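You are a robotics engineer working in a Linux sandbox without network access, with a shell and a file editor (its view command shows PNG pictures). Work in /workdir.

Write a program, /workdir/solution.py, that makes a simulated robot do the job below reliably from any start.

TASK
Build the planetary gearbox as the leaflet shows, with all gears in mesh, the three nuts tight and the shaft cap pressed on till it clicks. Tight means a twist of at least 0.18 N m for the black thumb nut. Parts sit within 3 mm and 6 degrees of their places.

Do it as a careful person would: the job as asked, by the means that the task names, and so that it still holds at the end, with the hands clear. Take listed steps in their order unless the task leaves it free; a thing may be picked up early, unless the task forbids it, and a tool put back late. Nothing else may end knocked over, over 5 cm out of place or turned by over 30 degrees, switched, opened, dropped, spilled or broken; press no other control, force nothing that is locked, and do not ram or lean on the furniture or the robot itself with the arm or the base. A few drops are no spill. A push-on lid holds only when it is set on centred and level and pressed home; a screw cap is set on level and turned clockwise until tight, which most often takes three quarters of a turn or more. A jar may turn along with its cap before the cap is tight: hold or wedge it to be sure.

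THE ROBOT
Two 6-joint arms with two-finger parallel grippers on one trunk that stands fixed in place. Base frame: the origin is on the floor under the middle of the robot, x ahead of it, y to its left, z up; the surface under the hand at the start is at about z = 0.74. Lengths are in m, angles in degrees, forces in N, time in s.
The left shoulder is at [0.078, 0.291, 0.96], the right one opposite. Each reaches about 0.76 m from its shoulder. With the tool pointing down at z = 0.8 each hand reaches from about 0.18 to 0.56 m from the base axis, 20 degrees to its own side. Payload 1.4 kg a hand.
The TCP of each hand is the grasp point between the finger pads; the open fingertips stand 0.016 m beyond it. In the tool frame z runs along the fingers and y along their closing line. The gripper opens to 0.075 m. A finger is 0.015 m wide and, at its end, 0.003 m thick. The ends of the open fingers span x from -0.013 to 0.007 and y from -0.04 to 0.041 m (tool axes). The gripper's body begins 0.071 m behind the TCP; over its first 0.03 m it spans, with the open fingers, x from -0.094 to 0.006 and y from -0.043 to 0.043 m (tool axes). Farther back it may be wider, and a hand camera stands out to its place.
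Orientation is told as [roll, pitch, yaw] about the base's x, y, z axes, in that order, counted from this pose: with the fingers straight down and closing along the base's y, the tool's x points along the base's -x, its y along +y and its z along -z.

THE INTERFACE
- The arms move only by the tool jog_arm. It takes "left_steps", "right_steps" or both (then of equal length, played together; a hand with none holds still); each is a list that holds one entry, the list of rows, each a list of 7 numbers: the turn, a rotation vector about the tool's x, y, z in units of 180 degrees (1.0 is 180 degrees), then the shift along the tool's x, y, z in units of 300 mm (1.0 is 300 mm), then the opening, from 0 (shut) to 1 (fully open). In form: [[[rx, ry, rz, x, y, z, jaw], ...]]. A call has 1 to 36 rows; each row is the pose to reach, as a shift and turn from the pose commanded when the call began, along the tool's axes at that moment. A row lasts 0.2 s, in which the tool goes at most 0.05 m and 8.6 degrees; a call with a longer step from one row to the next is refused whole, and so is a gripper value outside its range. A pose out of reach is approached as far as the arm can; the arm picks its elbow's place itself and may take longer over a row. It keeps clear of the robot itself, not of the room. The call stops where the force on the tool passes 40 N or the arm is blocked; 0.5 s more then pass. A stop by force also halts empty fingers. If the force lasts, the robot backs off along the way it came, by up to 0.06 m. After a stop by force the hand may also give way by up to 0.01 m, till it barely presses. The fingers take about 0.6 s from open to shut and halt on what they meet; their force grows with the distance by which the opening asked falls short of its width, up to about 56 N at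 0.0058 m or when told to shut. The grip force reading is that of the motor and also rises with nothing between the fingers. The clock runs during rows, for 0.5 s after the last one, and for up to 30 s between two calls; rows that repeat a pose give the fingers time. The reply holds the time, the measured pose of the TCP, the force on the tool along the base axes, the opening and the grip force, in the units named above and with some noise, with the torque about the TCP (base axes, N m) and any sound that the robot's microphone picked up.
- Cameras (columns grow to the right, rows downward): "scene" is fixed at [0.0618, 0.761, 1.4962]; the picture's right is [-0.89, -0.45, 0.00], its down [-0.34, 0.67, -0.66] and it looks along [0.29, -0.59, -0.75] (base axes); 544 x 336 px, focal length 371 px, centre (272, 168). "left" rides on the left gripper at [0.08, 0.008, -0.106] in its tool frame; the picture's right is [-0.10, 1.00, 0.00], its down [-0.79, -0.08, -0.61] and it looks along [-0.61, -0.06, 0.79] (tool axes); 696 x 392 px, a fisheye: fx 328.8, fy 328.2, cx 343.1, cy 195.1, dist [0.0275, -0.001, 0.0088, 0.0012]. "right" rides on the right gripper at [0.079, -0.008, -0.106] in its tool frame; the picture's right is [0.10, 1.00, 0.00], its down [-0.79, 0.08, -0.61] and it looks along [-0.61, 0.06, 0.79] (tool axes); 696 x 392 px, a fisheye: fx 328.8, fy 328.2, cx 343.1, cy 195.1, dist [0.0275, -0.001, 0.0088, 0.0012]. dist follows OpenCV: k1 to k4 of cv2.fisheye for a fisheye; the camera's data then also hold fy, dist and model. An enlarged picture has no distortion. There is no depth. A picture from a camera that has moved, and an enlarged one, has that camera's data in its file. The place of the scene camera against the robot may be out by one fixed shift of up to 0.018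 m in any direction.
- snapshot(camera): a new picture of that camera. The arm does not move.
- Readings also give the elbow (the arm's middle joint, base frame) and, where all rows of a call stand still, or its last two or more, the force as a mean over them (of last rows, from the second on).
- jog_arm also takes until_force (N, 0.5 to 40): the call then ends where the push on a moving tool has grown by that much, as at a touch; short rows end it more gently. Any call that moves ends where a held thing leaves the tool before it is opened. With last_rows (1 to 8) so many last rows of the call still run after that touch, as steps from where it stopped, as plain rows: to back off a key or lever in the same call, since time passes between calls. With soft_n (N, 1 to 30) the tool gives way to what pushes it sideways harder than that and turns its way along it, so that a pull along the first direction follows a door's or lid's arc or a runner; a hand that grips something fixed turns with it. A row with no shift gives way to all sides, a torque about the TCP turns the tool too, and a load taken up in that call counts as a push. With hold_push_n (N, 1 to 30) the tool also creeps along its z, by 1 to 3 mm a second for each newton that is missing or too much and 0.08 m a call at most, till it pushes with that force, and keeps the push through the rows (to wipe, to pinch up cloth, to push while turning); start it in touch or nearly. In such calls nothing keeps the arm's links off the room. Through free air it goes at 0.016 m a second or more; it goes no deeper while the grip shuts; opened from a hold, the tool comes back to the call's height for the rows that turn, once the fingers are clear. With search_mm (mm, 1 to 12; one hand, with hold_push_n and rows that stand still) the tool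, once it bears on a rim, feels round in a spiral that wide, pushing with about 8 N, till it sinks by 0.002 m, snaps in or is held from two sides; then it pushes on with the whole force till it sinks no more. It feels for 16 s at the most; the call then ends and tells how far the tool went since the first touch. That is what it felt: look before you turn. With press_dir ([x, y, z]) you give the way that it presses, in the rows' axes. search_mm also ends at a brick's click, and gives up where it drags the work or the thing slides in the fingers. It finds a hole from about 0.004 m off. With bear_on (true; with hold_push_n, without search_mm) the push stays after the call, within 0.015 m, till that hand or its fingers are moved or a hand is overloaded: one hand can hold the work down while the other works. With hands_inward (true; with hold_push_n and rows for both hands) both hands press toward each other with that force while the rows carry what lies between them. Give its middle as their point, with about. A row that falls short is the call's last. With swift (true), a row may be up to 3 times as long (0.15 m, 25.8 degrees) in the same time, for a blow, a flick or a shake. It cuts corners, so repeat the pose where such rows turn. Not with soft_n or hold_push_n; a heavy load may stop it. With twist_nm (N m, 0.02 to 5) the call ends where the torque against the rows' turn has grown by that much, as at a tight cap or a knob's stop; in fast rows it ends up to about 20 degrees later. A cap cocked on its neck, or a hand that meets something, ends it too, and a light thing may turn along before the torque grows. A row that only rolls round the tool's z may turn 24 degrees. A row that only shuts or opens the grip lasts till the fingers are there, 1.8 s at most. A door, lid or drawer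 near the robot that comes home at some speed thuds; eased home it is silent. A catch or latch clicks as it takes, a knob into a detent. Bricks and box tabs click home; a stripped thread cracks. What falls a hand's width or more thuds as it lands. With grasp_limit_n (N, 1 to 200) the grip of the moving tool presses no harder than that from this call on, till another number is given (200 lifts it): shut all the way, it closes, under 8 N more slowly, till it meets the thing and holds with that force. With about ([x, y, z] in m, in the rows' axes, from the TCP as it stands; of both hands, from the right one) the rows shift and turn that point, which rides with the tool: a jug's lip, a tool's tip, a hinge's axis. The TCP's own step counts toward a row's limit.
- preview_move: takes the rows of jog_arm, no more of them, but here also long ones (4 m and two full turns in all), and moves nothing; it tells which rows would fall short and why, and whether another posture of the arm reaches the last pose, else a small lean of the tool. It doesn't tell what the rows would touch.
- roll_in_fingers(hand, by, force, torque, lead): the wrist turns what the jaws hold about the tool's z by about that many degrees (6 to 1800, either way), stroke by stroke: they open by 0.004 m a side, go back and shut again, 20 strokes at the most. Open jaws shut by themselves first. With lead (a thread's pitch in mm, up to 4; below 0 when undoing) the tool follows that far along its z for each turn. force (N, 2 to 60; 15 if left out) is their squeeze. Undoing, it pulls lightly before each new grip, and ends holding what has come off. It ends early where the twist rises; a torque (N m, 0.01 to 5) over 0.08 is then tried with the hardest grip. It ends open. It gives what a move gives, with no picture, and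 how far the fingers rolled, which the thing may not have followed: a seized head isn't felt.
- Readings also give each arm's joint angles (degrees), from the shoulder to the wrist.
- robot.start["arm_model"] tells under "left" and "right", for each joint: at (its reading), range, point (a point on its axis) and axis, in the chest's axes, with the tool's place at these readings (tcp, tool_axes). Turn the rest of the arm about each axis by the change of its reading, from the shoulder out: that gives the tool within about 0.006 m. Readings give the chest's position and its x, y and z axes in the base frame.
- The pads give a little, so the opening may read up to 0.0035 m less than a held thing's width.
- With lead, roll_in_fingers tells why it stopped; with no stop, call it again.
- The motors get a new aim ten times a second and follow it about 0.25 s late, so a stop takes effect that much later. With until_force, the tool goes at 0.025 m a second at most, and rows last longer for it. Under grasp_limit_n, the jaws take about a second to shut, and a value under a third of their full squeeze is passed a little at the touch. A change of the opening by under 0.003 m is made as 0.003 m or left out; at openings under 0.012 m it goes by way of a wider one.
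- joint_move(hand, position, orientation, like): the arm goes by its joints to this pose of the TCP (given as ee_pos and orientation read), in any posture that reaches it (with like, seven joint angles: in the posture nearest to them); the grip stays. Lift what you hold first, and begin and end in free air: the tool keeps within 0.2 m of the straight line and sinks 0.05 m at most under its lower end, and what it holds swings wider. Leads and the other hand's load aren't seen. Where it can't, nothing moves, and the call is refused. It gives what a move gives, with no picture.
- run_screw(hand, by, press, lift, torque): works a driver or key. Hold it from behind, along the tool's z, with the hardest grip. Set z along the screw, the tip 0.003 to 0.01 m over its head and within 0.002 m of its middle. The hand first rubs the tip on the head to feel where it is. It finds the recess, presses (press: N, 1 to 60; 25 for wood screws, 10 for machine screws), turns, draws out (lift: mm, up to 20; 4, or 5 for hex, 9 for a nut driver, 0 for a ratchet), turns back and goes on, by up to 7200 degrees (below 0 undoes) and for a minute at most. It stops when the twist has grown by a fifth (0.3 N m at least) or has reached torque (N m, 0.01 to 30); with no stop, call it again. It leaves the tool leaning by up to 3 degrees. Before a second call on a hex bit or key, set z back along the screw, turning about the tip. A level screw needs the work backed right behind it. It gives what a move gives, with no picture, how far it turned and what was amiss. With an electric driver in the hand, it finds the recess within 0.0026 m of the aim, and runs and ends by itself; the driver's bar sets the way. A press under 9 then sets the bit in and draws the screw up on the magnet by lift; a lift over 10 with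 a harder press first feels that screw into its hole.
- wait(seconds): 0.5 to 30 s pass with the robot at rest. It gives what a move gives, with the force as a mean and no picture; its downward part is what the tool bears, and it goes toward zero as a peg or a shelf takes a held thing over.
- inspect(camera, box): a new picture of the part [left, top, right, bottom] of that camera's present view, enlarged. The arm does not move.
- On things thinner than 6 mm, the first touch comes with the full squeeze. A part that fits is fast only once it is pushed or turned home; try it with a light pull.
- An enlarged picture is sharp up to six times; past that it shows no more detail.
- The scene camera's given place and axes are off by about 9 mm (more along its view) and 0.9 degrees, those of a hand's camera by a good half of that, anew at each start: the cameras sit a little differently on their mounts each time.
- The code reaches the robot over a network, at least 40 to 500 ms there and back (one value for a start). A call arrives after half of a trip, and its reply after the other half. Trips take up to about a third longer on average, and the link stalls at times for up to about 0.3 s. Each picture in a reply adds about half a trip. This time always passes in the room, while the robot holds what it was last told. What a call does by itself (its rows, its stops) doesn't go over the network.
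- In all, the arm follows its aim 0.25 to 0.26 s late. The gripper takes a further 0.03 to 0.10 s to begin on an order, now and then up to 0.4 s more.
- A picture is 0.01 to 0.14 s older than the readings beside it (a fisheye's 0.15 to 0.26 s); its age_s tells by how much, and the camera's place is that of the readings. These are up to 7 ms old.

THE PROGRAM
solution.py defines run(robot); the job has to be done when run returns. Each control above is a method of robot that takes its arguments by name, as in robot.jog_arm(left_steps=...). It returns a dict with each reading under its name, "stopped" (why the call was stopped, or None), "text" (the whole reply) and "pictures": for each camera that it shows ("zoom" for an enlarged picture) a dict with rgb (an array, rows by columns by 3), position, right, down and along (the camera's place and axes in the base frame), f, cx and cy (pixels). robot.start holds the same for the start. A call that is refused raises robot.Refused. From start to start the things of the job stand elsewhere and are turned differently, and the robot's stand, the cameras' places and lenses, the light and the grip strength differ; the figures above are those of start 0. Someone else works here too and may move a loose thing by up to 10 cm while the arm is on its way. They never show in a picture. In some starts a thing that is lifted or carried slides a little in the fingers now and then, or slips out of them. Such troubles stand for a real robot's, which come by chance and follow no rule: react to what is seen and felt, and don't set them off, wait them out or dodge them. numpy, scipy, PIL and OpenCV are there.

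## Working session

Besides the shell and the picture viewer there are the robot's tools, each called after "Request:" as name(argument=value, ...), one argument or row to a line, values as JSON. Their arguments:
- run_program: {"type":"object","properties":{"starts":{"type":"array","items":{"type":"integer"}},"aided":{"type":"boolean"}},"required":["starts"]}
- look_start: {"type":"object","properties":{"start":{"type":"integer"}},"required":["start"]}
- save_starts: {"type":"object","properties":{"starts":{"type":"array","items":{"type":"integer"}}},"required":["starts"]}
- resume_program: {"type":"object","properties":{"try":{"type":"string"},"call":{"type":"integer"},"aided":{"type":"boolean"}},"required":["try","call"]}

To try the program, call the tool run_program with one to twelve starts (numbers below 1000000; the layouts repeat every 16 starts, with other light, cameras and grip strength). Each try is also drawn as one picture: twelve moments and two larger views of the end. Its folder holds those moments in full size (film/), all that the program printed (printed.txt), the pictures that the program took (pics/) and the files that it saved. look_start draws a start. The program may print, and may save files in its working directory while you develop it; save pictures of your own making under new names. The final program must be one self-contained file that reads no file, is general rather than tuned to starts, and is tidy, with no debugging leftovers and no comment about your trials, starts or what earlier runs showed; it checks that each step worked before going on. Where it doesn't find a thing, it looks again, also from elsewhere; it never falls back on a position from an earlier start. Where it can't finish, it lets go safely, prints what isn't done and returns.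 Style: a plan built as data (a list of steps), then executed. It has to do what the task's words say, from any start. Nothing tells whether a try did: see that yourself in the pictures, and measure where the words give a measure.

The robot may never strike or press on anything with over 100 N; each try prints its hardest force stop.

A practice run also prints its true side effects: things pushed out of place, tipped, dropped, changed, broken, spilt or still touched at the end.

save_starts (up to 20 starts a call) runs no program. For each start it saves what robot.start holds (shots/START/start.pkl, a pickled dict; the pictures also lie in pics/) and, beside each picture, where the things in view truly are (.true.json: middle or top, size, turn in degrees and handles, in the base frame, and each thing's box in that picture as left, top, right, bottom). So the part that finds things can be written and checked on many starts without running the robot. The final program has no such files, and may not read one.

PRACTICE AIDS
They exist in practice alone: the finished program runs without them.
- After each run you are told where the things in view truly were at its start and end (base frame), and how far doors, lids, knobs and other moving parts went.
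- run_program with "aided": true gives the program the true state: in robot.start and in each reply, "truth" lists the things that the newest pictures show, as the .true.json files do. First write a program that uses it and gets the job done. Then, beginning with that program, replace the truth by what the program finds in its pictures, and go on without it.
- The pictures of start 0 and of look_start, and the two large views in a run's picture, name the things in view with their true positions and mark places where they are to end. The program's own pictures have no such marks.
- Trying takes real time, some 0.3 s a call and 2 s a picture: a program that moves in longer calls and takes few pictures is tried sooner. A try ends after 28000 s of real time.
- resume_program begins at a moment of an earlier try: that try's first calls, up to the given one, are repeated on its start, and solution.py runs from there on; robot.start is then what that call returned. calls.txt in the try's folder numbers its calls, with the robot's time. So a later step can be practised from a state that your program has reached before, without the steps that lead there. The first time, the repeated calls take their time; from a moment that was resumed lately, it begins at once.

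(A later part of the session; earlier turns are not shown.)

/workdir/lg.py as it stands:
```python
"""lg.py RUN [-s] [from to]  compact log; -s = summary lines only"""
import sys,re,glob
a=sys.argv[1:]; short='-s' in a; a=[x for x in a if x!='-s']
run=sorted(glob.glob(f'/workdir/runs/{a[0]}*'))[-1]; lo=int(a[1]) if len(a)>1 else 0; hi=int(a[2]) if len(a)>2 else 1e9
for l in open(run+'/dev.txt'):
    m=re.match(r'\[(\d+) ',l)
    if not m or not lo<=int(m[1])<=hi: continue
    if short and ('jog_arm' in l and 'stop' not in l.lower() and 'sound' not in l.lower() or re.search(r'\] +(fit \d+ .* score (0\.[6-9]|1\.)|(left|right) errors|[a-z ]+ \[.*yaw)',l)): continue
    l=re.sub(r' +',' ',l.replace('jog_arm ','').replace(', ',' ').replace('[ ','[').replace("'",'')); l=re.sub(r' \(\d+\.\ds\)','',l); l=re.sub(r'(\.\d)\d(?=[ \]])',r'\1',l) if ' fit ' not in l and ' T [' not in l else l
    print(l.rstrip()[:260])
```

Request:
run_program(
  starts=[70,79,65,66,77,68,69,75,76,71,73,74],
)

```text
start 70: the program ran to its end; ended at 1969 s after 794 calls; force stops 0; side effects: none; picture: runs/036_start70/film.png
truly, at the start (base frame, m): gearbox base middle [0.482, 0.09, 0.795], turned 8.0 degrees; red planet carrier middle [0.405, 0.331, 0.758], turned -88.0 degrees; yellow planet carrier middle [0.574, 0.316, 0.767], turned -113.0 degrees; ring gear middle [0.444, 0.487, 0.758], turned -126.0 degrees; planet gear middle [0.387, -0.06, 0.753], turned -90.0 degrees; planet gear middle [0.387, -0.128, 0.753], turned -73.0 degrees; planet gear middle [0.387, -0.196, 0.753], turned -56.0 degrees; ring gear middle [0.594, 0.48, 0.758], turned -98.0 degrees; planet gear middle [0.455, -0.064, 0.753], turned -81.0 degrees; planet gear middle [0.455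, -0.132, 0.753], turned -64.0 degrees; planet gear middle [0.455, -0.2, 0.753], turned -47.0 degrees; sun gear middle [0.39, -0.27, 0.767], turned -90.0 degrees; gearbox bridge middle [0.562, -0.235, 0.748], turned -82.0 degrees; crank handle middle [0.605, -0.093, 0.76], turned 51.0 degrees; white spacer middle [0.476, 0.391, 0.749], turned -98.0 degrees; white spacer middle [0.491, 0.341, 0.749], turned -98.0 degrees
truly, at the end (base frame, m): gearbox base middle [0.455, 0.112, 0.795], turned 11.0 degrees; red planet carrier middle [0.448, 0.115, 0.768], turned -109.0 degrees; yellow planet carrier middle [0.453, 0.119, 0.787], turned -166.0 degrees; ring gear middle [0.448, 0.107, 0.778], turned 131.0 degrees; planet gear middle [0.477, 0.132, 0.773], turned 11.0 degrees; planet gear middle [0.484, 0.104, 0.801], turned -27.0 degrees; planet gear middle [0.448, 0.141, 0.801], turned -56.0 degrees; ring gear middle [0.462, 0.109, 0.806], turned -109.0 degrees; planet gear middle [0.427, 0.122, 0.773], turned -81.0 degrees; planet gear middle [0.461, 0.083, 0.773], turned -82.0 degrees; planet gear middle [0.433, 0.091, 0.801], turned -117.0 degrees; sun gear middle [0.455, 0.112, 0.815], turned -155.0 degrees; gearbox bridge middle [0.452, 0.127, 0.824], turned 11.0 degrees; crank handle middle [0.457, 0.128, 0.844], turned 85.0 degrees; white spacer middle [0.408, 0.071, 0.759], turned -141.0 degrees; white spacer middle [0.513, 0.091, 0.759], turned -58.0 degrees
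steps done 26 of 26 cpu 522

start 79: the program ran to its end; ended at 1660 s after 682 calls; force stops 0; side effects: none; picture: runs/036_start79/film.png
truly, at the start (base frame, m): gearbox base middle [0.419, 0.213, 0.795], turned 82.0 degrees; red planet carrier middle [0.354, 0.373, 0.758], turned -80.0 degrees; yellow planet carrier middle [0.524, 0.382, 0.767], turned -105.0 degrees; ring gear middle [0.371, 0.533, 0.758], turned -118.0 degrees; planet gear middle [0.337, 0.04, 0.753], turned -90.0 degrees; planet gear middle [0.337, -0.028, 0.753], turned -73.0 degrees; planet gear middle [0.337, -0.096, 0.753], turned -56.0 degrees; ring gear middle [0.52, 0.547, 0.758], turned -90.0 degrees; planet gear middle [0.405, 0.036, 0.753], turned -81.0 degrees; planet gear middle [0.405, -0.032, 0.753], turned -64.0 degrees; planet gear middle [0.405, -0.1, 0.753], turned -47.0 degrees; sun gear middle [0.34, -0.17, 0.767], turned -90.0 degrees; gearbox bridge middle [0.512, -0.135, 0.748], turned -82.0 degrees; crank handle middle [0.547, 0.013, 0.76], turned -4.0 degrees; white spacer middle [0.416, 0.443, 0.749], turned -90.0 degrees; white spacer middle [0.439, 0.395, 0.749], turned -90.0 degrees
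truly, at the end (base frame, m): gearbox base middle [0.379, 0.21, 0.795], turned 100.0 degrees; red planet carrier middle [0.374, 0.215, 0.768], turned -137.0 degrees; yellow planet carrier middle [0.372, 0.207, 0.787], turned -70.0 degrees; ring gear middle [0.371, 0.208, 0.778], turned 100.0 degrees; planet gear middle [0.37, 0.181, 0.773], turned 64.0 degrees; planet gear middle [0.408, 0.216, 0.773], turned 5.0 degrees; planet gear middle [0.402, 0.191, 0.801], turned -11.0 degrees; ring gear middle [0.384, 0.204, 0.806], turned -140.0 degrees; planet gear middle [0.359, 0.231, 0.773], turned -85.0 degrees; planet gear middle [0.351, 0.199, 0.801], turned 20.0 degrees; planet gear middle [0.384, 0.239, 0.801], turned -101.0 degrees; sun gear middle [0.379, 0.21, 0.815], turned -9.0 degrees; gearbox bridge middle [0.384, 0.224, 0.824], turned -20.0 degrees; crank handle middle [0.389, 0.223, 0.844], turned 51.0 degrees; white spacer middle [0.418, 0.162, 0.759], turned -94.0 degrees; white spacer middle [0.318, 0.2, 0.759], turned -33.0 degrees
steps done 26 of 26 cpu 322

start 65: the program ran to its end; ended at 1636 s after 756 calls; force stops 0; side effects: none; picture: runs/036_start65/film.png
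truly, at the start (base frame, m): gearbox base middle [0.427, 0.047, 0.795], turned -104.0 degrees; red planet carrier middle [0.292, 0.272, 0.758], turned -84.0 degrees; yellow planet carrier middle [0.462, 0.268, 0.767], turned -109.0 degrees; ring gear middle [0.32, 0.43, 0.758], turned -122.0 degrees; planet gear middle [0.287, -0.11, 0.753], turned -90.0 degrees; planet gear middle [0.287, -0.178, 0.753], turned -73.0 degrees; planet gear middle [0.287, -0.246, 0.753], turned -56.0 degrees; ring gear middle [0.47, 0.433, 0.758], turned -94.0 degrees; planet gear middle [0.355, -0.114, 0.753], turned -81.0 degrees; planet gear middle [0.355, -0.182, 0.753], turned -64.0 degrees; planet gear middle [0.355, -0.25, 0.753], turned -47.0 degrees; sun gear middle [0.29, -0.32, 0.767], turned -90.0 degrees; gearbox bridge middle [0.462, -0.285, 0.748], turned -82.0 degrees; crank handle middle [0.515, -0.128, 0.76], turned 121.0 degrees; white spacer middle [0.359, 0.337, 0.749], turned -94.0 degrees; white spacer middle [0.377, 0.287, 0.749], turned -94.0 degrees
truly, at the end (base frame, m): gearbox base middle [0.328, 0.045, 0.795], turned -114.0 degrees; red planet carrier middle [0.331, 0.038, 0.768], turned 20.0 degrees; yellow planet carrier middle [0.322, 0.049, 0.787], turned -117.0 degrees; ring gear middle [0.327, 0.052, 0.806], turned 7.0 degrees; planet gear middle [0.347, 0.068, 0.773], turned 8.0 degrees; planet gear middle [0.302, 0.059, 0.801], turned 166.0 degrees; planet gear middle [0.33, 0.016, 0.801], turned 105.0 degrees; ring gear middle [0.335, 0.041, 0.778], turned -113.0 degrees; planet gear middle [0.354, 0.061, 0.801], turned -16.0 degrees; planet gear middle [0.339, 0.017, 0.773], turned 128.0 degrees; planet gear middle [0.299, 0.05, 0.773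], turned 159.0 degrees; sun gear middle [0.328, 0.045, 0.815], turned 20.0 degrees; gearbox bridge middle [0.326, 0.061, 0.824], turned 7.0 degrees; crank handle middle [0.316, 0.056, 0.844], turned 139.0 degrees; white spacer middle [0.322, 0.107, 0.759], turned -94.0 degrees; white spacer middle [0.385, 0.021, 0.759], turned -33.0 degrees
steps done 26 of 26 cpu 312

start 66: the program ran to its end; ended at 1803 s after 805 calls; force stops 2, the hardest at 40 N; side effects: none; picture: runs/036_start66/film.png
truly, at the start (base frame, m): gearbox base middle [0.342, 0.106, 0.795], turned 15.0 degrees; red planet carrier middle [0.258, 0.319, 0.758], turned -80.0 degrees; yellow planet carrier middle [0.428, 0.326, 0.767], turned -105.0 degrees; ring gear middle [0.276, 0.479, 0.758], turned -118.0 degrees; planet gear middle [0.237, -0.06, 0.753], turned -90.0 degrees; planet gear middle [0.237, -0.128, 0.753], turned -73.0 degrees; planet gear middle [0.237, -0.196, 0.753], turned -56.0 degrees; ring gear middle [0.426, 0.491, 0.758], turned -90.0 degrees; planet gear middle [0.305, -0.064, 0.753], turned -81.0 degrees; planet gear middle [0.305, -0.132, 0.753], turned -64.0 degrees; planet gear middle [0.305, -0.2, 0.753], turned -47.0 degrees; sun gear middle [0.24, -0.27, 0.767], turned -90.0 degrees; gearbox bridge middle [0.412, -0.235, 0.748], turned -82.0 degrees; crank handle middle [0.44, -0.076, 0.76], turned -70.0 degrees; white spacer middle [0.321, 0.388, 0.749], turned -90.0 degrees; white spacer middle [0.342, 0.34, 0.749], turned -90.0 degrees
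truly, at the end (base frame, m): gearbox base middle [0.333, 0.112, 0.795], turned 21.0 degrees; yellow planet carrier middle [0.326, 0.116, 0.787], turned -125.0 degrees; ring gear middle [0.33, 0.119, 0.806], turned 20.0 degrees; planet gear middle [0.308, 0.129, 0.801], turned -139.0 degrees; planet gear middle [0.359, 0.124, 0.801], turned 41.0 degrees; planet gear middle [0.33, 0.082, 0.801], turned 102.0 degrees; ring gear middle [0.328, 0.105, 0.778], turned 140.0 degrees; planet gear middle [0.357, 0.129, 0.773], turned 18.0 degrees; planet gear middle [0.305, 0.123, 0.773], turned 167.0 degrees; sun gear middle [0.333, 0.111, 0.815], turned 69.0 degrees; gearbox bridge middle [0.327, 0.126, 0.824], turned 20.0 degrees; crank handle middle [0.327, 0.096, 0.844], turned -110.0 degrees; black thumb nut middle [0.394, 0.102, 0.835], turned -150.0 degrees; black thumb nut middle [0.311, 0.17, 0.835], turned -120.0 degrees; black thumb nut middle [0.293, 0.064, 0.835], turned -129.0 degrees; shaft cap middle [0.333, 0.112, 0.847], turned -166.0 degrees
733 the cap on the shaft : the arm was stopped on its way
737 the cap on the shaft : the arm was stopped on its way
748 the cap on the shaft : the cap isn't seen where it was
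770 the cap on the shaft : the grip on the cap missed
780 the cap on the shaft : the cap isn't seen where it was
steps done 26 of 26 cpu 319

start 77: the program ran to its end; ended at 2001 s after 756 calls; force stops 0; side effects: none; picture: runs/036_start77/film.png
truly, at the start (base frame, m): gearbox base middle [0.441, 0.083, 0.795], turned 0.0 degrees; red planet carrier middle [0.338, 0.303, 0.758], turned -82.0 degrees; yellow planet carrier middle [0.509, 0.307, 0.767], turned -107.0 degrees; ring gear middle [0.36, 0.462, 0.758], turned -120.0 degrees; planet gear middle [0.337, -0.06, 0.753], turned -90.0 degrees; planet gear middle [0.337, -0.128, 0.753], turned -73.0 degrees; planet gear middle [0.337, -0.196, 0.753], turned -56.0 degrees; ring gear middle [0.509, 0.472, 0.758], turned -92.0 degrees; planet gear middle [0.405, -0.064, 0.753], turned -81.0 degrees; planet gear middle [0.405, -0.132, 0.753], turned -64.0 degrees; planet gear middle [0.405, -0.2, 0.753], turned -47.0 degrees; sun gear middle [0.34, -0.27, 0.767], turned -90.0 degrees; gearbox bridge middle [0.512, -0.235, 0.748], turned -82.0 degrees; crank handle middle [0.546, -0.098, 0.76], turned -35.0 degrees; white spacer middle [0.402, 0.371, 0.749], turned -92.0 degrees; white spacer middle [0.423, 0.322, 0.749], turned -92.0 degrees
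truly, at the end (base frame, m): gearbox base middle [0.383, 0.101, 0.795], turned 12.0 degrees; red planet carrier middle [0.383, 0.094, 0.768], turned -3.0 degrees; yellow planet carrier middle [0.378, 0.107, 0.787], turned -137.0 degrees; ring gear middle [0.382, 0.109, 0.806], turned 12.0 degrees; planet gear middle [0.382, 0.071, 0.773], turned -78.0 degrees; planet gear middle [0.41, 0.115, 0.773], turned 42.0 degrees; planet gear middle [0.375, 0.073, 0.801], turned -81.0 degrees; ring gear middle [0.391, 0.099, 0.778], turned -108.0 degrees; planet gear middle [0.358, 0.118, 0.773], turned -109.0 degrees; planet gear middle [0.363, 0.123, 0.801], turned -52.0 degrees; planet gear middle [0.412, 0.108, 0.801], turned -141.0 degrees; sun gear middle [0.383, 0.101, 0.815], turned -102.0 degrees; gearbox bridge middle [0.38, 0.117, 0.824], turned 12.0 degrees; crank handle middle [0.399, 0.106, 0.844], turned 18.0 degrees; white spacer middle [0.443, 0.082, 0.759], turned -34.0 degrees; white spacer middle [0.337, 0.06, 0.759], turned -82.0 degrees
218 a lower planet : the grip on the planet missed
steps done 26 of 26 cpu 452

start 68: the program ran to its end; ended at 3133 s after 1614 calls; force stops 0; side effects: none; picture: runs/036_start68/film.png
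truly, at the start (base frame, m): gearbox base middle [0.511, 0.107, 0.795], turned -160.0 degrees; red planet carrier middle [0.33, 0.287, 0.758], turned -81.0 degrees; yellow planet carrier middle [0.5, 0.292, 0.767], turned -106.0 degrees; ring gear middle [0.35, 0.446, 0.758], turned -119.0 degrees; planet gear middle [0.33, -0.057, 0.753], turned -94.0 degrees; planet gear middle [0.325, -0.125, 0.753], turned -77.0 degrees; planet gear middle [0.321, -0.192, 0.753], turned -60.0 degrees; ring gear middle [0.499, 0.457, 0.758], turned -91.0 degrees; planet gear middle [0.397, -0.065, 0.753], turned -85.0 degrees; planet gear middle [0.393, -0.133, 0.753], turned -68.0 degrees; planet gear middle [0.389, -0.201, 0.753], turned -51.0 degrees; sun gear middle [0.319, -0.267, 0.767], turned -94.0 degrees; gearbox bridge middle [0.494, -0.242, 0.748], turned -86.0 degrees; crank handle middle [0.543, -0.09, 0.76], turned -98.0 degrees; white spacer middle [0.394, 0.355, 0.749], turned -91.0 degrees; white spacer middle [0.415, 0.306, 0.749], turned -91.0 degrees
truly, at the end (base frame, m): gearbox base middle [0.372, 0.109, 0.795], turned -170.0 degrees; red planet carrier middle [0.371, 0.116, 0.768], turned -175.0 degrees; yellow planet carrier middle [0.366, 0.113, 0.787], turned -126.0 degrees; ring gear middle [0.365, 0.111, 0.778], turned 70.0 degrees; planet gear middle [0.399, 0.096, 0.773], turned -44.0 degrees; planet gear middle [0.348, 0.126, 0.801], turned -21.0 degrees; planet gear middle [0.4, 0.121, 0.801], turned -140.0 degrees; ring gear middle [0.374, 0.101, 0.806], turned -170.0 degrees; planet gear middle [0.369, 0.138, 0.773], turned -104.0 degrees; planet gear middle [0.348, 0.091, 0.773], turned -131.0 degrees; planet gear middle [0.369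, 0.079, 0.801], turned -48.0 degrees; sun gear middle [0.319, -0.267, 0.767], turned -94.0 degrees; gearbox bridge middle [0.494, -0.242, 0.748], turned -86.0 degrees; crank handle middle [0.543, -0.09, 0.76], turned -98.0 degrees; white spacer middle [0.314, 0.13, 0.759], turned -47.0 degrees; white spacer middle [0.383, 0.047, 0.759], turned -92.0 degrees
151 a spacer on a post : the spacer isn't seen where it was
411 an upper planet : a pose is out of the arm's reach
421 an upper planet : row 16 steps farther than a row can; nothing moved
430 an upper planet : the planet isn't seen where it was
617 an upper planet : a planet isn't to be found
759 an upper planet : a planet isn't to be found
901 an upper planet : a planet isn't to be found
1044 an upper planet : a planet isn't to be found
1186 an upper planet : a planet isn't to be found
1328 an upper planet : a planet isn't to be found
1470 an upper planet : a planet isn't to be found
1612 an upper planet : a planet isn't to be found
steps done 14 of 26 cpu 411

start 69: the program ran to its end; ended at 2442 s after 881 calls; force stops 0; side effects: none; picture: runs/036_start69/film.png
truly, at the start (base frame, m): gearbox base middle [0.58, 0.16, 0.795], turned -19.0 degrees; red planet carrier middle [0.38, 0.371, 0.758], turned -87.0 degrees; yellow planet carrier middle [0.55, 0.359, 0.767], turned -112.0 degrees; ring gear middle [0.417, 0.528, 0.758], turned -125.0 degrees; planet gear middle [0.384, -0.012, 0.753], turned -92.0 degrees; planet gear middle [0.382, -0.08, 0.753], turned -75.0 degrees; planet gear middle [0.38, -0.148, 0.753], turned -58.0 degrees; ring gear middle [0.566, 0.523, 0.758], turned -97.0 degrees; planet gear middle [0.452, -0.018, 0.753], turned -83.0 degrees; planet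 gear middle [0.45, -0.086, 0.753], turned -66.0 degrees; planet gear middle [0.447, -0.154, 0.753], turned -49.0 degrees; sun gear middle [0.38, -0.222, 0.767], turned -92.0 degrees; gearbox bridge middle [0.554, -0.192, 0.748], turned -84.0 degrees; crank handle middle [0.591, -0.041, 0.76], turned 6.0 degrees; white spacer middle [0.451, 0.433, 0.749], turned -97.0 degrees; white spacer middle [0.467, 0.382, 0.749], turned -97.0 degrees
truly, at the end (base frame, m): gearbox base middle [0.409, 0.169, 0.795], turned -34.0 degrees; red planet carrier middle [0.406, 0.176, 0.768], turned -153.0 degrees; yellow planet carrier middle [0.413, 0.176, 0.787], turned 152.0 degrees; ring gear middle [0.413, 0.162, 0.778], turned -154.0 degrees; planet gear middle [0.396, 0.196, 0.773], turned -38.0 degrees; planet gear middle [0.423, 0.196, 0.801], turned 73.0 degrees; ring gear middle [0.413, 0.162, 0.806], turned -154.0 degrees; planet gear middle [0.38, 0.168, 0.801], turned 12.0 degrees; planet gear middle [0.426, 0.144, 0.801], turned -48.0 degrees; sun gear middle [0.41, 0.169, 0.815], turned -157.0 degrees; gearbox bridge middle [0.418, 0.182, 0.824], turned -34.0 degrees; crank handle middle [0.425, 0.176, 0.844], turned 23.0 degrees; white spacer middle [0.348, 0.174, 0.759], turned 170.0 degrees; white spacer middle [0.445, 0.22, 0.759], turned -28.0 degrees; black thumb nut middle [0.436, 0.113, 0.835], turned -173.0 degrees; black thumb nut middle [0.444, 0.22, 0.835], turned -176.0 degrees
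195 the lower ring gear : the ring has slipped from the fingers
225 a lower planet : the planet doesn't lie as it did
433 the bridge : the bridge has slipped from the fingers
489 the bridge : the bridge isn't seen where it was
497 the bridge : the bridge isn't seen where it was
505 the bridge : the bridge isn't seen where it was
513 the bridge : the bridge isn't seen where it was
522 the bridge : the bridge isn't seen where it was
steps done 26 of 26 cpu 431

start 75: the program ran to its end; ended at 3061 s after 1665 calls; force stops 1, the hardest at 56 N; side effects: none; picture: runs/036_start75/film.png
truly, at the start (base frame, m): gearbox base middle [0.416, 0.053, 0.795], turned -95.0 degrees; red planet carrier middle [0.304, 0.283, 0.758], turned -80.0 degrees; yellow planet carrier middle [0.474, 0.291, 0.767], turned -105.0 degrees; ring gear middle [0.322, 0.442, 0.758], turned -118.0 degrees; planet gear middle [0.287, -0.11, 0.753], turned -90.0 degrees; planet gear middle [0.287, -0.178, 0.753], turned -73.0 degrees; planet gear middle [0.287, -0.246, 0.753], turned -56.0 degrees; ring gear middle [0.471, 0.456, 0.758], turned -90.0 degrees; planet gear middle [0.355, -0.114, 0.753], turned -81.0 degrees; planet gear middle [0.355, -0.182, 0.753], turned -64.0 degrees; planet gear middle [0.355, -0.25, 0.753], turned -47.0 degrees; sun gear middle [0.29, -0.32, 0.767], turned -90.0 degrees; gearbox bridge middle [0.462, -0.285, 0.748], turned -82.0 degrees; crank handle middle [0.494, -0.127, 0.76], turned 161.0 degrees; white spacer middle [0.367, 0.352, 0.749], turned -90.0 degrees; white spacer middle [0.388, 0.304, 0.749], turned -90.0 degrees
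truly, at the end (base frame, m): gearbox base middle [0.444, 0.391, 0.795], turned -97.0 degrees; red planet carrier middle [0.447, 0.384, 0.768], turned 20.0 degrees; yellow planet carrier middle [0.447, 0.398, 0.787], turned 161.0 degrees; ring gear middle [0.441, 0.398, 0.806], turned 23.0 degrees; planet gear middle [0.463, 0.414, 0.773], turned -151.0 degrees; planet gear middle [0.454, 0.419, 0.801], turned -72.0 degrees; planet gear middle [0.415, 0.384, 0.801], turned 17.0 degrees; ring gear middle [0.452, 0.39, 0.778], turned -97.0 degrees; planet gear middle [0.414, 0.396, 0.773], turned -31.0 degrees; planet gear middle [0.455, 0.363, 0.773], turned -60.0 degrees; planet gear middle [0.464, 0.368, 0.801], turned -13.0 degrees; sun gear middle [0.29, -0.32, 0.767], turned -90.0 degrees; gearbox bridge middle [0.462, -0.285, 0.748], turned -82.0 degrees; crank handle middle [0.495, -0.127, 0.76], turned 161.0 degrees; white spacer middle [0.42, 0.448, 0.759], turned -68.0 degrees; white spacer middle [0.407, 0.341, 0.759], turned -70.0 degrees
345 an upper planet : a pose is out of the arm's reach
395 an upper planet : the planet isn't seen where it was
499 an upper planet : the planet can't be lined up with its seat
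669 an upper planet : a planet isn't to be found
811 an upper planet : a planet isn't to be found
953 an upper planet : a planet isn't to be found
1095 an upper planet : a planet isn't to be found
1237 an upper planet : a planet isn't to be found
1379 an upper planet : a planet isn't to be found
1521 an upper planet : a planet isn't to be found
1663 an upper planet : a planet isn't to be found
steps done 14 of 26 cpu 499

start 76: the program ran to its end; ended at 1624 s after 701 calls; force stops 0; side effects: none; picture: runs/036_start76/film.png
truly, at the start (base frame, m): gearbox base middle [0.388, 0.109, 0.795], turned -87.0 degrees; red planet carrier middle [0.309, 0.269, 0.758], turned -78.0 degrees; yellow planet carrier middle [0.479, 0.285, 0.767], turned -103.0 degrees; ring gear middle [0.32, 0.429, 0.758], turned -116.0 degrees; planet gear middle [0.278, -0.065, 0.753], turned -92.0 degrees; planet gear middle [0.275, -0.133, 0.753], turned -75.0 degrees; planet gear middle [0.272, -0.201, 0.753], turned -58.0 degrees; ring gear middle [0.468, 0.45, 0.758], turned -88.0 degrees; planet gear middle [0.346, -0.072, 0.753], turned -83.0 degrees; planet gear middle [0.343, -0.139, 0.753], turned -66.0 degrees; planet gear middle [0.34, -0.207, 0.753], turned -49.0 degrees; sun gear middle [0.272, -0.275, 0.767], turned -92.0 degrees; gearbox bridge middle [0.446, -0.247, 0.748], turned -84.0 degrees; crank handle middle [0.703, -0.173, 0.756], turned -118.0 degrees; white spacer middle [0.369, 0.341, 0.749], turned -88.0 degrees; white spacer middle [0.393, 0.294, 0.749], turned -88.0 degrees
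truly, at the end (base frame, m): gearbox base middle [0.353, 0.111, 0.795], turned -94.0 degrees; red planet carrier middle [0.346, 0.11, 0.768], turned -82.0 degrees; yellow planet carrier middle [0.351, 0.118, 0.787], turned -165.0 degrees; ring gear middle [0.349, 0.119, 0.806], turned 26.0 degrees; planet gear middle [0.324, 0.107, 0.773], turned -148.0 degrees; planet gear middle [0.372, 0.088, 0.773], turned -58.0 degrees; planet gear middle [0.332, 0.09, 0.801], turned 49.0 degrees; ring gear middle [0.361, 0.111, 0.778], turned -94.0 degrees; planet gear middle [0.364, 0.139, 0.773], turned 32.0 degrees; planet gear middle [0.345, 0.14, 0.801], turned -70.0 degrees; planet gear middle [0.381, 0.103, 0.801], turned 20.0 degrees; sun gear middle [0.353, 0.111, 0.815], turned -171.0 degrees; gearbox bridge middle [0.346, 0.125, 0.824], turned 26.0 degrees; crank handle middle [0.347, 0.095, 0.844], turned -111.0 degrees; white spacer middle [0.326, 0.167, 0.759], turned 122.0 degrees; white spacer middle [0.415, 0.107, 0.759], turned -19.0 degrees
263 the yellow carrier : the yellow carrier isn't seen where it was
steps done 26 of 26 cpu 309

start 71: the program ran to its end; ended at 1647 s after 695 calls; force stops 0; side effects: none; picture: runs/036_start71/film.png
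truly, at the start (base frame, m): gearbox base middle [0.487, 0.207, 0.795], turned -95.0 degrees; red planet carrier middle [0.33, 0.434, 0.758], turned -90.0 degrees; yellow planet carrier middle [0.499, 0.414, 0.767], turned -115.0 degrees; ring gear middle [0.374, 0.589, 0.758], turned -128.0 degrees; planet gear middle [0.33, 0.037, 0.753], turned -90.0 degrees; planet gear middle [0.33, -0.031, 0.753], turned -73.0 degrees; planet gear middle [0.329, -0.099, 0.753], turned -56.0 degrees; ring gear middle [0.523, 0.577, 0.758], turned -100.0 degrees; planet gear middle [0.398, 0.033, 0.753], turned -81.0 degrees; planet gear middle [0.398, -0.035, 0.753], turned -64.0 degrees; planet gear middle [0.397, -0.103, 0.753], turned -47.0 degrees; sun gear middle [0.332, -0.173, 0.767], turned -90.0 degrees; gearbox bridge middle [0.504, -0.139, 0.748], turned -82.0 degrees; crank handle middle [0.558, -0.01, 0.76], turned 49.0 degrees; white spacer middle [0.403, 0.492, 0.749], turned -100.0 degrees; white spacer middle [0.417, 0.441, 0.749], turned -100.0 degrees
truly, at the end (base frame, m): gearbox base middle [0.364, 0.21, 0.795], turned -77.0 degrees; red planet carrier middle [0.357, 0.209, 0.768], turned -78.0 degrees; yellow planet carrier middle [0.359, 0.216, 0.787], turned -141.0 degrees; ring gear middle [0.362, 0.203, 0.778], turned 163.0 degrees; planet gear middle [0.393, 0.216, 0.801], turned -10.0 degrees; planet gear middle [0.373, 0.239, 0.773], turned -76.0 degrees; planet gear middle [0.345, 0.233, 0.801], turned -41.0 degrees; ring gear middle [0.362, 0.203, 0.806], turned 163.0 degrees; planet gear middle [0.384, 0.188, 0.773], turned -45.0 degrees; planet gear middle [0.335, 0.204, 0.773], turned 44.0 degrees; planet gear middle [0.353, 0.183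, 0.801], turned -101.0 degrees; sun gear middle [0.364, 0.21, 0.815], turned -91.0 degrees; gearbox bridge middle [0.379, 0.214, 0.824], turned -77.0 degrees; crank handle middle [0.378, 0.218, 0.844], turned 29.0 degrees; white spacer middle [0.322, 0.256, 0.759], turned 114.0 degrees; white spacer middle [0.425, 0.224, 0.759], turned -47.0 degrees
251 the upper ring gear : the grip on the ring missed
263 the upper ring gear : the ring isn't seen where it was
steps done 26 of 26 cpu 355

start 73: the program ran to its end; ended at 1682 s after 740 calls; force stops 0; side effects: none; picture: runs/036_start73/film.png
truly, at the start (base frame, m): gearbox base middle [0.469, 0.001, 0.795], turned -103.0 degrees; red planet carrier middle [0.294, 0.225, 0.758], turned -87.0 degrees; yellow planet carrier middle [0.464, 0.214, 0.767], turned -112.0 degrees; ring gear middle [0.33, 0.381, 0.758], turned -125.0 degrees; planet gear middle [0.287, -0.16, 0.753], turned -90.0 degrees; planet gear middle [0.287, -0.228, 0.753], turned -73.0 degrees; planet gear middle [0.287, -0.296, 0.753], turned -56.0 degrees; ring gear middle [0.48, 0.378, 0.758], turned -97.0 degrees; planet gear middle [0.355, -0.164, 0.753], turned -81.0 degrees; planet gear middle [0.355, -0.232, 0.753], turned -64.0 degrees; planet gear middle [0.355, -0.3, 0.753], turned -47.0 degrees; sun gear middle [0.29, -0.37, 0.767], turned -90.0 degrees; gearbox bridge middle [0.462, -0.335, 0.748], turned -82.0 degrees; crank handle middle [0.502, -0.179, 0.76], turned -94.0 degrees; white spacer middle [0.364, 0.287, 0.749], turned -97.0 degrees; white spacer middle [0.381, 0.236, 0.749], turned -97.0 degrees
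truly, at the end (base frame, m): gearbox base middle [0.325, 0.008, 0.795], turned -108.0 degrees; red planet carrier middle [0.319, 0.012, 0.768], turned -120.0 degrees; yellow planet carrier middle [0.319, 0.013, 0.787], turned -125.0 degrees; ring gear middle [0.324, 0.016, 0.806], turned 12.0 degrees; planet gear middle [0.352, 0.021, 0.801], turned 44.0 degrees; planet gear middle [0.3, 0.025, 0.801], turned -47.0 degrees; planet gear middle [0.323, -0.021, 0.801], turned 134.0 degrees; ring gear middle [0.333, 0.006, 0.778], turned -108.0 degrees; planet gear middle [0.299, 0.023, 0.773], turned 126.0 degrees; sun gear middle [0.325, 0.008, 0.815], turned -23.0 degrees; gearbox bridge middle [0.34, 0.004, 0.824], turned -108.0 degrees; crank handle middle [0.327, -0.008, 0.844], turned -83.0 degrees; white spacer middle [0.385, -0.012, 0.759], turned -28.0 degrees; white spacer middle [0.28, -0.033, 0.759], turned -90.0 degrees; white spacer middle [0.313, 0.069, 0.759], turned -95.0 degrees; black thumb nut middle [0.313, 0.069, 0.835], turned -158.0 degrees
steps done 26 of 26 cpu 273

start 74: the program ran to its end; ended at 2820 s after 1559 calls; force stops 0; side effects: none; picture: runs/036_start74/film.png
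truly, at the start (base frame, m): gearbox base middle [0.529, 0.043, 0.795], turned -97.0 degrees; red planet carrier middle [0.406, 0.23, 0.758], turned -78.0 degrees; yellow planet carrier middle [0.576, 0.244, 0.767], turned -103.0 degrees; ring gear middle [0.419, 0.39, 0.758], turned -116.0 degrees; planet gear middle [0.387, -0.11, 0.753], turned -90.0 degrees; planet gear middle [0.387, -0.178, 0.753], turned -73.0 degrees; planet gear middle [0.387, -0.246, 0.753], turned -56.0 degrees; ring gear middle [0.567, 0.409, 0.758], turned -88.0 degrees; planet gear middle [0.455, -0.114, 0.753], turned -81.0 degrees; planet gear middle [0.455, -0.182, 0.753], turned -64.0 degrees; planet gear middle [0.455, -0.25, 0.753], turned -47.0 degrees; sun gear middle [0.39, -0.32, 0.767], turned -90.0 degrees; gearbox bridge middle [0.562, -0.285, 0.748], turned -82.0 degrees; crank handle middle [0.602, -0.129, 0.76], turned -94.0 degrees; white spacer middle [0.466, 0.302, 0.749], turned -88.0 degrees; white spacer middle [0.49, 0.254, 0.749], turned -88.0 degrees
truly, at the end (base frame, m): gearbox base middle [0.413, 0.048, 0.795], turned -96.0 degrees; red planet carrier middle [0.406, 0.048, 0.768], turned -94.0 degrees; yellow planet carrier middle [0.41, 0.054, 0.787], turned -151.0 degrees; ring gear middle [0.432, 0.431, 0.763], turned -104.0 degrees; planet gear middle [0.43, 0.072, 0.773], turned -157.0 degrees; planet gear middle [0.387, -0.178, 0.753], turned -73.0 degrees; planet gear middle [0.387, -0.246, 0.753], turned -56.0 degrees; ring gear middle [0.409, 0.041, 0.778], turned 144.0 degrees; planet gear middle [0.426, 0.021, 0.773], turned -69.0 degrees; planet gear middle [0.455, -0.182, 0.753], turned -64.0 degrees; planet gear middle [0.384, 0.05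, 0.773], turned -128.0 degrees; sun gear middle [0.39, -0.32, 0.767], turned -90.0 degrees; gearbox bridge middle [0.562, -0.285, 0.748], turned -82.0 degrees; crank handle middle [0.602, -0.129, 0.76], turned -94.0 degrees; white spacer middle [0.388, 0.105, 0.759], turned -68.0 degrees; white spacer middle [0.475, 0.041, 0.759], turned 10.0 degrees
188 the lower ring gear : the ring has slipped from the fingers
455 the upper ring gear : a ring isn't to be found
616 the upper ring gear : a ring isn't to be found
777 the upper ring gear : a ring isn't to be found
938 the upper ring gear : a ring isn't to be found
1099 the upper ring gear : a ring isn't to be found
1260 the upper ring gear : a ring isn't to be found
1422 the upper ring gear : a ring isn't to be found
1557 the upper ring gear : the ring isn't seen where it was
steps done 11 of 26 cpu 451
```

```bash
cd /workdir; python lg.py 036_start68 396 436 | grep -vE ' crept|colour|errors| lag ' | cut -c1-290
```

```text
[396 868s] right 4 [360.3 76.5 856. ] [-3.3 -22.5 110.8] F [-2.6 -2.2 0.7] T [-0.01 -0.03 -0.02] gap 14.6 56.3
[398 868s] fit 322 r base score 0.76 n 1402 d [-0.07 0.04 0.02 0.07 -0.01 -0. ] at [352.45 101.19 739.04] yaw 55.6
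[398 868s] fit 323 r yellow carrier score 0.72 n 397 d [-0.08 -0.28 0.22 0. -0.06 -0.05] at [352.95 101.15 763.11] yaw 43.6
[398 868s] fit 324 r planet score 0.67 n 373 d [0. 0.18 -0.13 -0.04 0.03 0.05] at [360.94 71.71 823.57] yaw 19.6
[398 868s] fit 325 r planet score 0.67 n 376 d [0. 0.09 -0.1 -0.11 -0.07 0.13] at [360.97 71.64 823.6 ] yaw 19.7
[398 868s] fit 326 r planet score 0.59 n 378 d [0.13 4.32 -1.18 6.7 -2.65 0.26] at [361.09 71.65 821.57] yaw 20.0
[398 868s] fit 327 r planet score 0.68 n 375 d [-0. -3.55 -0.2 -13.5 -0.06 -0.08] at [360.88 71.88 823.51] yaw 19.6
[398 868s] fit 328 r planet score 0.56 n 379 d [0.2 7.23 0.73 19.37 -2.86 0.01] at [361.47 70.84 822. ] yaw 19.9
[398 868s] fit 329 r planet score 0.64 n 375 d [-0.03 -6.61 0.36 -23.08 0.06 -0.43] at [360.59 72.63 823.52] yaw 19.4
[398 868s] miss [0.7 -0.9 -0.1 -0.1 0.1 -0.0]
[399 868s] fit 330 r base score 0.76 n 1395 d [-0.08 0.04 0.02 0.05 -0.02 0.01] at [352.43 101.12 739.05] yaw 55.6
[399 868s] fit 331 r yellow carrier score 0.72 n 398 d [-0.11 -0.29 0.25 -0.01 -0.05 0.05] at [352.9 101.04 763.13] yaw 43.6
[399 868s] fit 332 r planet score 0.68 n 373 d [-0.01 0.16 -0.11 -0.03 0.03 0.05] at [360.93 71.69 823.59] yaw 19.6
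[399 868s] miss [0.7 -0.8 9.8 -0.1 0.1 0.0]
[400 874s] right 4 [359.4 76.3 844.9] [-3.0 -22.8 110.6] F [-4.6 -4.1 -0.4] T [-0.03 0.0 0.0] gap 14.6 56.8
[402 874s] fit 333 r base score 0.74 n 1341 d [0.4 -0.86 0.34 0.05 -0.05 -0.06] at [353.39 100.94 739.36] yaw 55.5
[402 874s] fit 334 r yellow carrier score 0.79 n 237 d [-0.1 -0.52 0.42 0.01 -0.03 0.1 ] at [353.4 100.77 763.31] yaw 43.7
[402 874s] fit 335 r planet score 0.66 n 329 d [-0.03 0.39 -0.25 -0.01 0.05 0.1 ] at [359.21 71.67 812.25] yaw 19.7
[402 874s] fit 336 r planet score 0.65 n 327 d [-0.04 0.57 -0.35 0.12 -0.13 0.32] at [359.14 71.84 812.14] yaw 19.9
[402 874s] fit 337 r planet score 0.55 n 329 d [0.08 5.78 -1.72 8.44 -0.07 -0.54] at [358.96 72.61 809.49] yaw 18.9
[402 874s] fit 338 r planet score 0.66 n 328 d [ 0.02 -2.88 -0.83 -13.16 -0.61 0.07] at [359. 72.4 811.87] yaw 19.8
[402 874s] fit 339 r planet score 0.53 n 401 d [0.43 3.78 -3.23 -6.06 2.96 -1.63] at [361.65 66.05 808.88] yaw 17.0
[402 874s] fit 340 r planet score 0.49 n 354 d [-0.04 -3.81 -0.29 1.4 0.2 0.77] at [358.02 75.01 813.09] yaw 20.6
[402 874s] miss [-1.2 -0.2 -1.3 0.1 0.5 0.3]
[403 879s] right 4 [360.4 77.4 846.6] [-3.5 -22.8 110.6] F [-0.4 -0.2 -1.9] T [0.0 0.03 0.03] gap 14.6 56.9
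[405 879s] fit 341 r base score 0.74 n 1344 d [-0.13 0.76 0.14 0.04 -0.01 0.04] at [352.12 101.3 739.17] yaw 55.6
[405 879s] fit 342 r yellow carrier score 0.80 n 249 d [-0.2 -0.44 0.39 -0.02 -0.11 -0.05] at [353.03 100.79 763.28] yaw 43.7
[405 879s] fit 343 r planet score 0.64 n 341 d [0.02 0.34 -0.23 0. -0.01 0.03] at [360.77 72.46 813.52] yaw 19.4
[405 879s] fit 344 r planet score 0.67 n 339 d [0.08 0.94 -0.55 0.43 -0.44 -0.16] at [360.64 73.04 813.21] yaw 19.2
[405 879s] fit 345 r planet score 0.56 n 344 d [0.33 5.31 -1.49 6.77 -2.62 -0.84] at [360.87 73.13 811.07] yaw 18.6
[405 879s] fit 346 r planet score 0.64 n 335 d [ 0.07 -2.61 -1.07 -12.94 -0.46 -0.46] at [360.45 73.55 812.97] yaw 19.0
[405 879s] fit 347 r planet score 0.49 n 382 d [1.03 4.83 -4.08 0.03 1.69 -4.09] at [363.56 67.52 808.88] yaw 14.5
[405 879s] fit 348 r planet score 0.43 n 334 d [-2.32 -0.37 -5.87 -8.15 7.72 3.51] at [355.48 80.41 811.08] yaw 25.1
[405 879s] miss [0.8 -0.0 -0.1 0.0 0.0 -0.1]
[406 884s] right 9 {until_force: 28} [360.2 76.6 833.5] [-3.4 -22.8 110.5] F [-2.1 -2.8 0.6] T [-0.01 0.0 -0.02] gap 14.6 57.1
[406 884s] lower 10.0 [1.9 0.6 -0.0 0.0 -0.0 -0.2]
[408 884s] fit 349 r base score 0.75 n 1266 d [-0.04 -0.21 -0.19 0.02 0.04 0.04] at [352.63 100.84 738.85] yaw 55.6
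[408 884s] fit 350 r yellow carrier score 0.81 n 191 d [-0.12 -0.28 0.36 -0.03 -0.04 0.95] at [353.06 100.85 763.25] yaw 44.7
[408 884s] fit 351 r planet score 0.56 n 167 d [0.05 0.25 -0.15 0.11 -0.01 -0.01] at [360.54 71.87 800.71] yaw 19.3
[408 884s] fit 352 r planet score 0.59 n 165 d [-0.31 1.04 -0.53 1.53 1.82 -0.89] at [359.94 72.5 800.34] yaw 18.4
[408 884s] fit 353 r planet score 0.67 n 147 d [0.48 0.8 -0.08 7.73 -1.9 7.27] at [362.05 68.84 800.61] yaw 26.6
[408 884s] fit 354 r planet score 0.60 n 164 d [-0.24 -1.79 -1.53 -9.29 0.54 -1.81] at [359.55 73.81 799.85] yaw 17.7
[408 884s] fit 355 r planet score 0.72 n 115 d [0.8 2.46 -3.1 -8.87 1.61 0.05] at [363.57 65.38 797.95] yaw 18.6
[408 884s] entered [ 0.8 -7.5 -2.6 -36.7 1.2 0.8]
[409 889s] right 8 {until_force: 28} [363.3 73.1 838.8] [-15.0 -61.1 122.0] F [-2.7 0.3 8.8] T [-0.12 -0.12 -0.03] gap 14.6 57.1
[409 889s] lower 3.7356713551667395 [6.4 10.6 13.9 2.6 -2.4 1.7]
[410 897s] right 36 {until_force: 28} [369.3 71.3 833.3] [-16.2 -60.0 122.0] F [2.6 3.7 1.2] T [-0.01 -0.03 0.08] gap 14.6 57.3
[410 897s] lower 3.7356713551667395 [12.1 6.5 8.0 1.6 -3.3 0.8]
[411 899s] right 1 [371. 73.5 835.3] [-17.9 -60.0 123.7] F [0.7 0.2 0.4] T [0.02 -0.01 -0.03] gap 24.5 0.0 right hand out of reach approached as far as the arm can: row 1 (row 1: the arm cant take that pose from this posture; short by 0.0 m and 4.0 degrees)
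[411 899s] TROUBLE Trouble("a pose is out of the arms reach")
[411 899s] STEP 13 an upper planet 1
[412 901s] right 8 [363.5 64.4 885.8] [-16.3 -59.7 122.2] F [-1.4 0.7 -1.5] T [0.02 -0.04 -0.01] gap 24.5 0.1
[413 905s] right 16 [329.5 97.9 900. ] [-0.2 -12.8 54.1] F [-6.2 -8.9 -1.7] T [0.01 0.0 -0.02] gap 24.5 0.0
[414 905s] fit 356 r base score 0.28 n 1395 d [2.53 0.52 0.89 -0.16 -0.21 0.26] at [353.57 103.33 739.93] yaw 55.9
[414 905s] fit 357 r base score 0.46 n 1380 d [18.14 -10.89 1.62 -0.06 -0.14 -14.13] at [371.8 109.78 740.63] yaw 41.5
[415 912s] right 13 [344.7 97. 901.1] [-2.3 -6.0 114.0] F [-2.9 -5.6 -0.5] T [0.01 -0.02 -0.01] gap 24.5 0.0
[417 912s] fit 358 r base score 0.31 n 1486 d [2.84 0.42 0.82 0.03 -0.23 0.24] at [353.83 103.54 739.87] yaw 55.9
[417 912s] fit 359 r base score 0.72 n 1499 d [17.06 -10.57 0.17 -0.22 -0.23 -16.31] at [370.93 109.06 739.18] yaw 39.3
[418 919s] right 13 [340.1 98.4 917.4] [-0.6 -12.5 53.1] F [3.7 4.4 0.2] T [0.05 0.01 0.02] gap 24.5 0.0
[419 919s] fit 360 r yellow carrier score 0.26 n 632 d [0.71 -1.15 0.54 0. -0.05 -0.38] at [371.8 108.29 763.39] yaw 28.0
[419 919s] fit 361 r yellow carrier score 0.55 n 655 d [1.97 -2.52 0.74 -0.05 -0.04 -3.48] at [373.56 107.68 763.58] yaw 24.9
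[419 919s] WAY (left 20 31) cost 0.8 None
[420 926s] right 19 [269.9 -446.3 965.6] [-1.5 -2.5 -30.0] F [-1.4 1.7 -1.2] T [-0.03 -0.04 -0.02] gap 24.5 0.0
[421 926s] TROUBLE Refused(row 16 steps farther than a row can; nothing moved)
[421 926s] STEP 13 an upper planet 2
[422 930s] left 14 [377.1 100. 900.4] [0.5 7.5 -33.1] F [-3.8 2.7 -0.3] T [0.02 -0.01 0.06] gap 30.7 0.1
[423 930s] fit 362 l base score 0.68 n 1193 d [1.04 0.69 -0.08 0.11 -0.25 0.02] at [371.9 109.53 739.11] yaw 39.3
[424 933s] left 5 [374.1 105.2 920.2] [0.4 7.6 -33.1] F [0.8 -1.2 0.0] T [-0.03 0.0 0.02] gap 30.7 0.0
[425 933s] fit 363 l yellow carrier score 0.64 n 682 d [0.94 0.28 0.46 -0.01 0.08 0.2 ] at [372.76 109.5 763.53] yaw 25.2
[425 933s] fit 364 l yellow carrier score 0.63 n 684 d [0.94 0.27 0.46 0. 0.08 0.24] at [372.76 109.5 763.52] yaw 25.3
[425 933s] WAY (right 44 25) cost 15.6 (DETOUR right 44 array([328.7 -56.4 742.8]) np.float64(11.432621594222976))
[426 950s] left 13 [268. 432.9 966.9] [1.8 2.8 29.1] F [-2.4 -1.8 -0.9] T [0.02 -0.01 0.01] gap 30.7 0.1
[427 952s] right 5 [271.5 -448.8 986.1] [-0.1 11.2 -31.4] F [-1.6 2.2 -0.3] T [-0.04 0.02 0.04] gap 30.6 0.0 right hand out of reach approached as far as the arm can: row 4 (row 4: joint 4 at its end (1 is at the shoulder); short by 0.003 m and 1.0 degrees)
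[428 952s] fit 365 r planet score 0.10 n 449 d [0.03 0.13 0. 0. 0.07 1.21] at [257.78 -434.99 963.21] yaw -121.1
[428 952s] fit 366 r planet score 0.09 n 404 d [-6.63 71.73 16.16 -0.09 0.23 -4.09] at [294.26 -448.34 900.58] yaw -126.5
[429 955s] right 7 [233.3 -414.4 1082.2] [-0.9 -22.1 -33.7] F [1.6 -2.2 1.7] T [0.01 0.02 0.0] gap 30.6 0.0
[430 955s] fit 367 r planet score 0.10 n 445 d [-0.02 0.43 0.1 -0.05 -0.32 -2.2 ] at [231.3 -407.81 1048.63] yaw -126.3
[430 955s] fit 368 r planet score 0.10 n 343 d [-28.85 23.13 4.04 0.24 1.12 -10.85] at [264.53 -395.37 1038.47] yaw -135.4
[430 955s] TROUBLE Trouble("the planet isnt seen where it was")
[430 955s] STEP 13 an upper planet 3
[431 961s] right 21 [351.4 105.6 899. ] [-0.7 -12.7 52.5] F [-7.0 -9.7 -2.1] T [0.03 -0.08 0.0] gap 30.6 0.1
[432 961s] fit 369 r base score 0.76 n 1401 d [-0.46 1.18 -0.26 -0.01 0.01 0.17] at [370.74 109.56 738.96] yaw 39.5
[433 967s] right 19 [269. -445.3 964.1] [-1.4 -2.1 -29.8] F [4.2 -3.2 1.6] T [0.06 0.03 -0.09] gap 30.6 0.1
[434 970s] left 13 [278.1 102.2 956.1] [1.9 -7.9 -12.3] F [-0.2 -0.8 0.3] T [0.01 -0.03 0.0] gap 30.7 0.0
[436 973s] left 7 [366.5 118.1 954.7] [2.1 -8.2 -9.6] F [-2.0 1.8 -1.4] T [0.05 -0.04 -0.02] gap 30.7 0.0
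```

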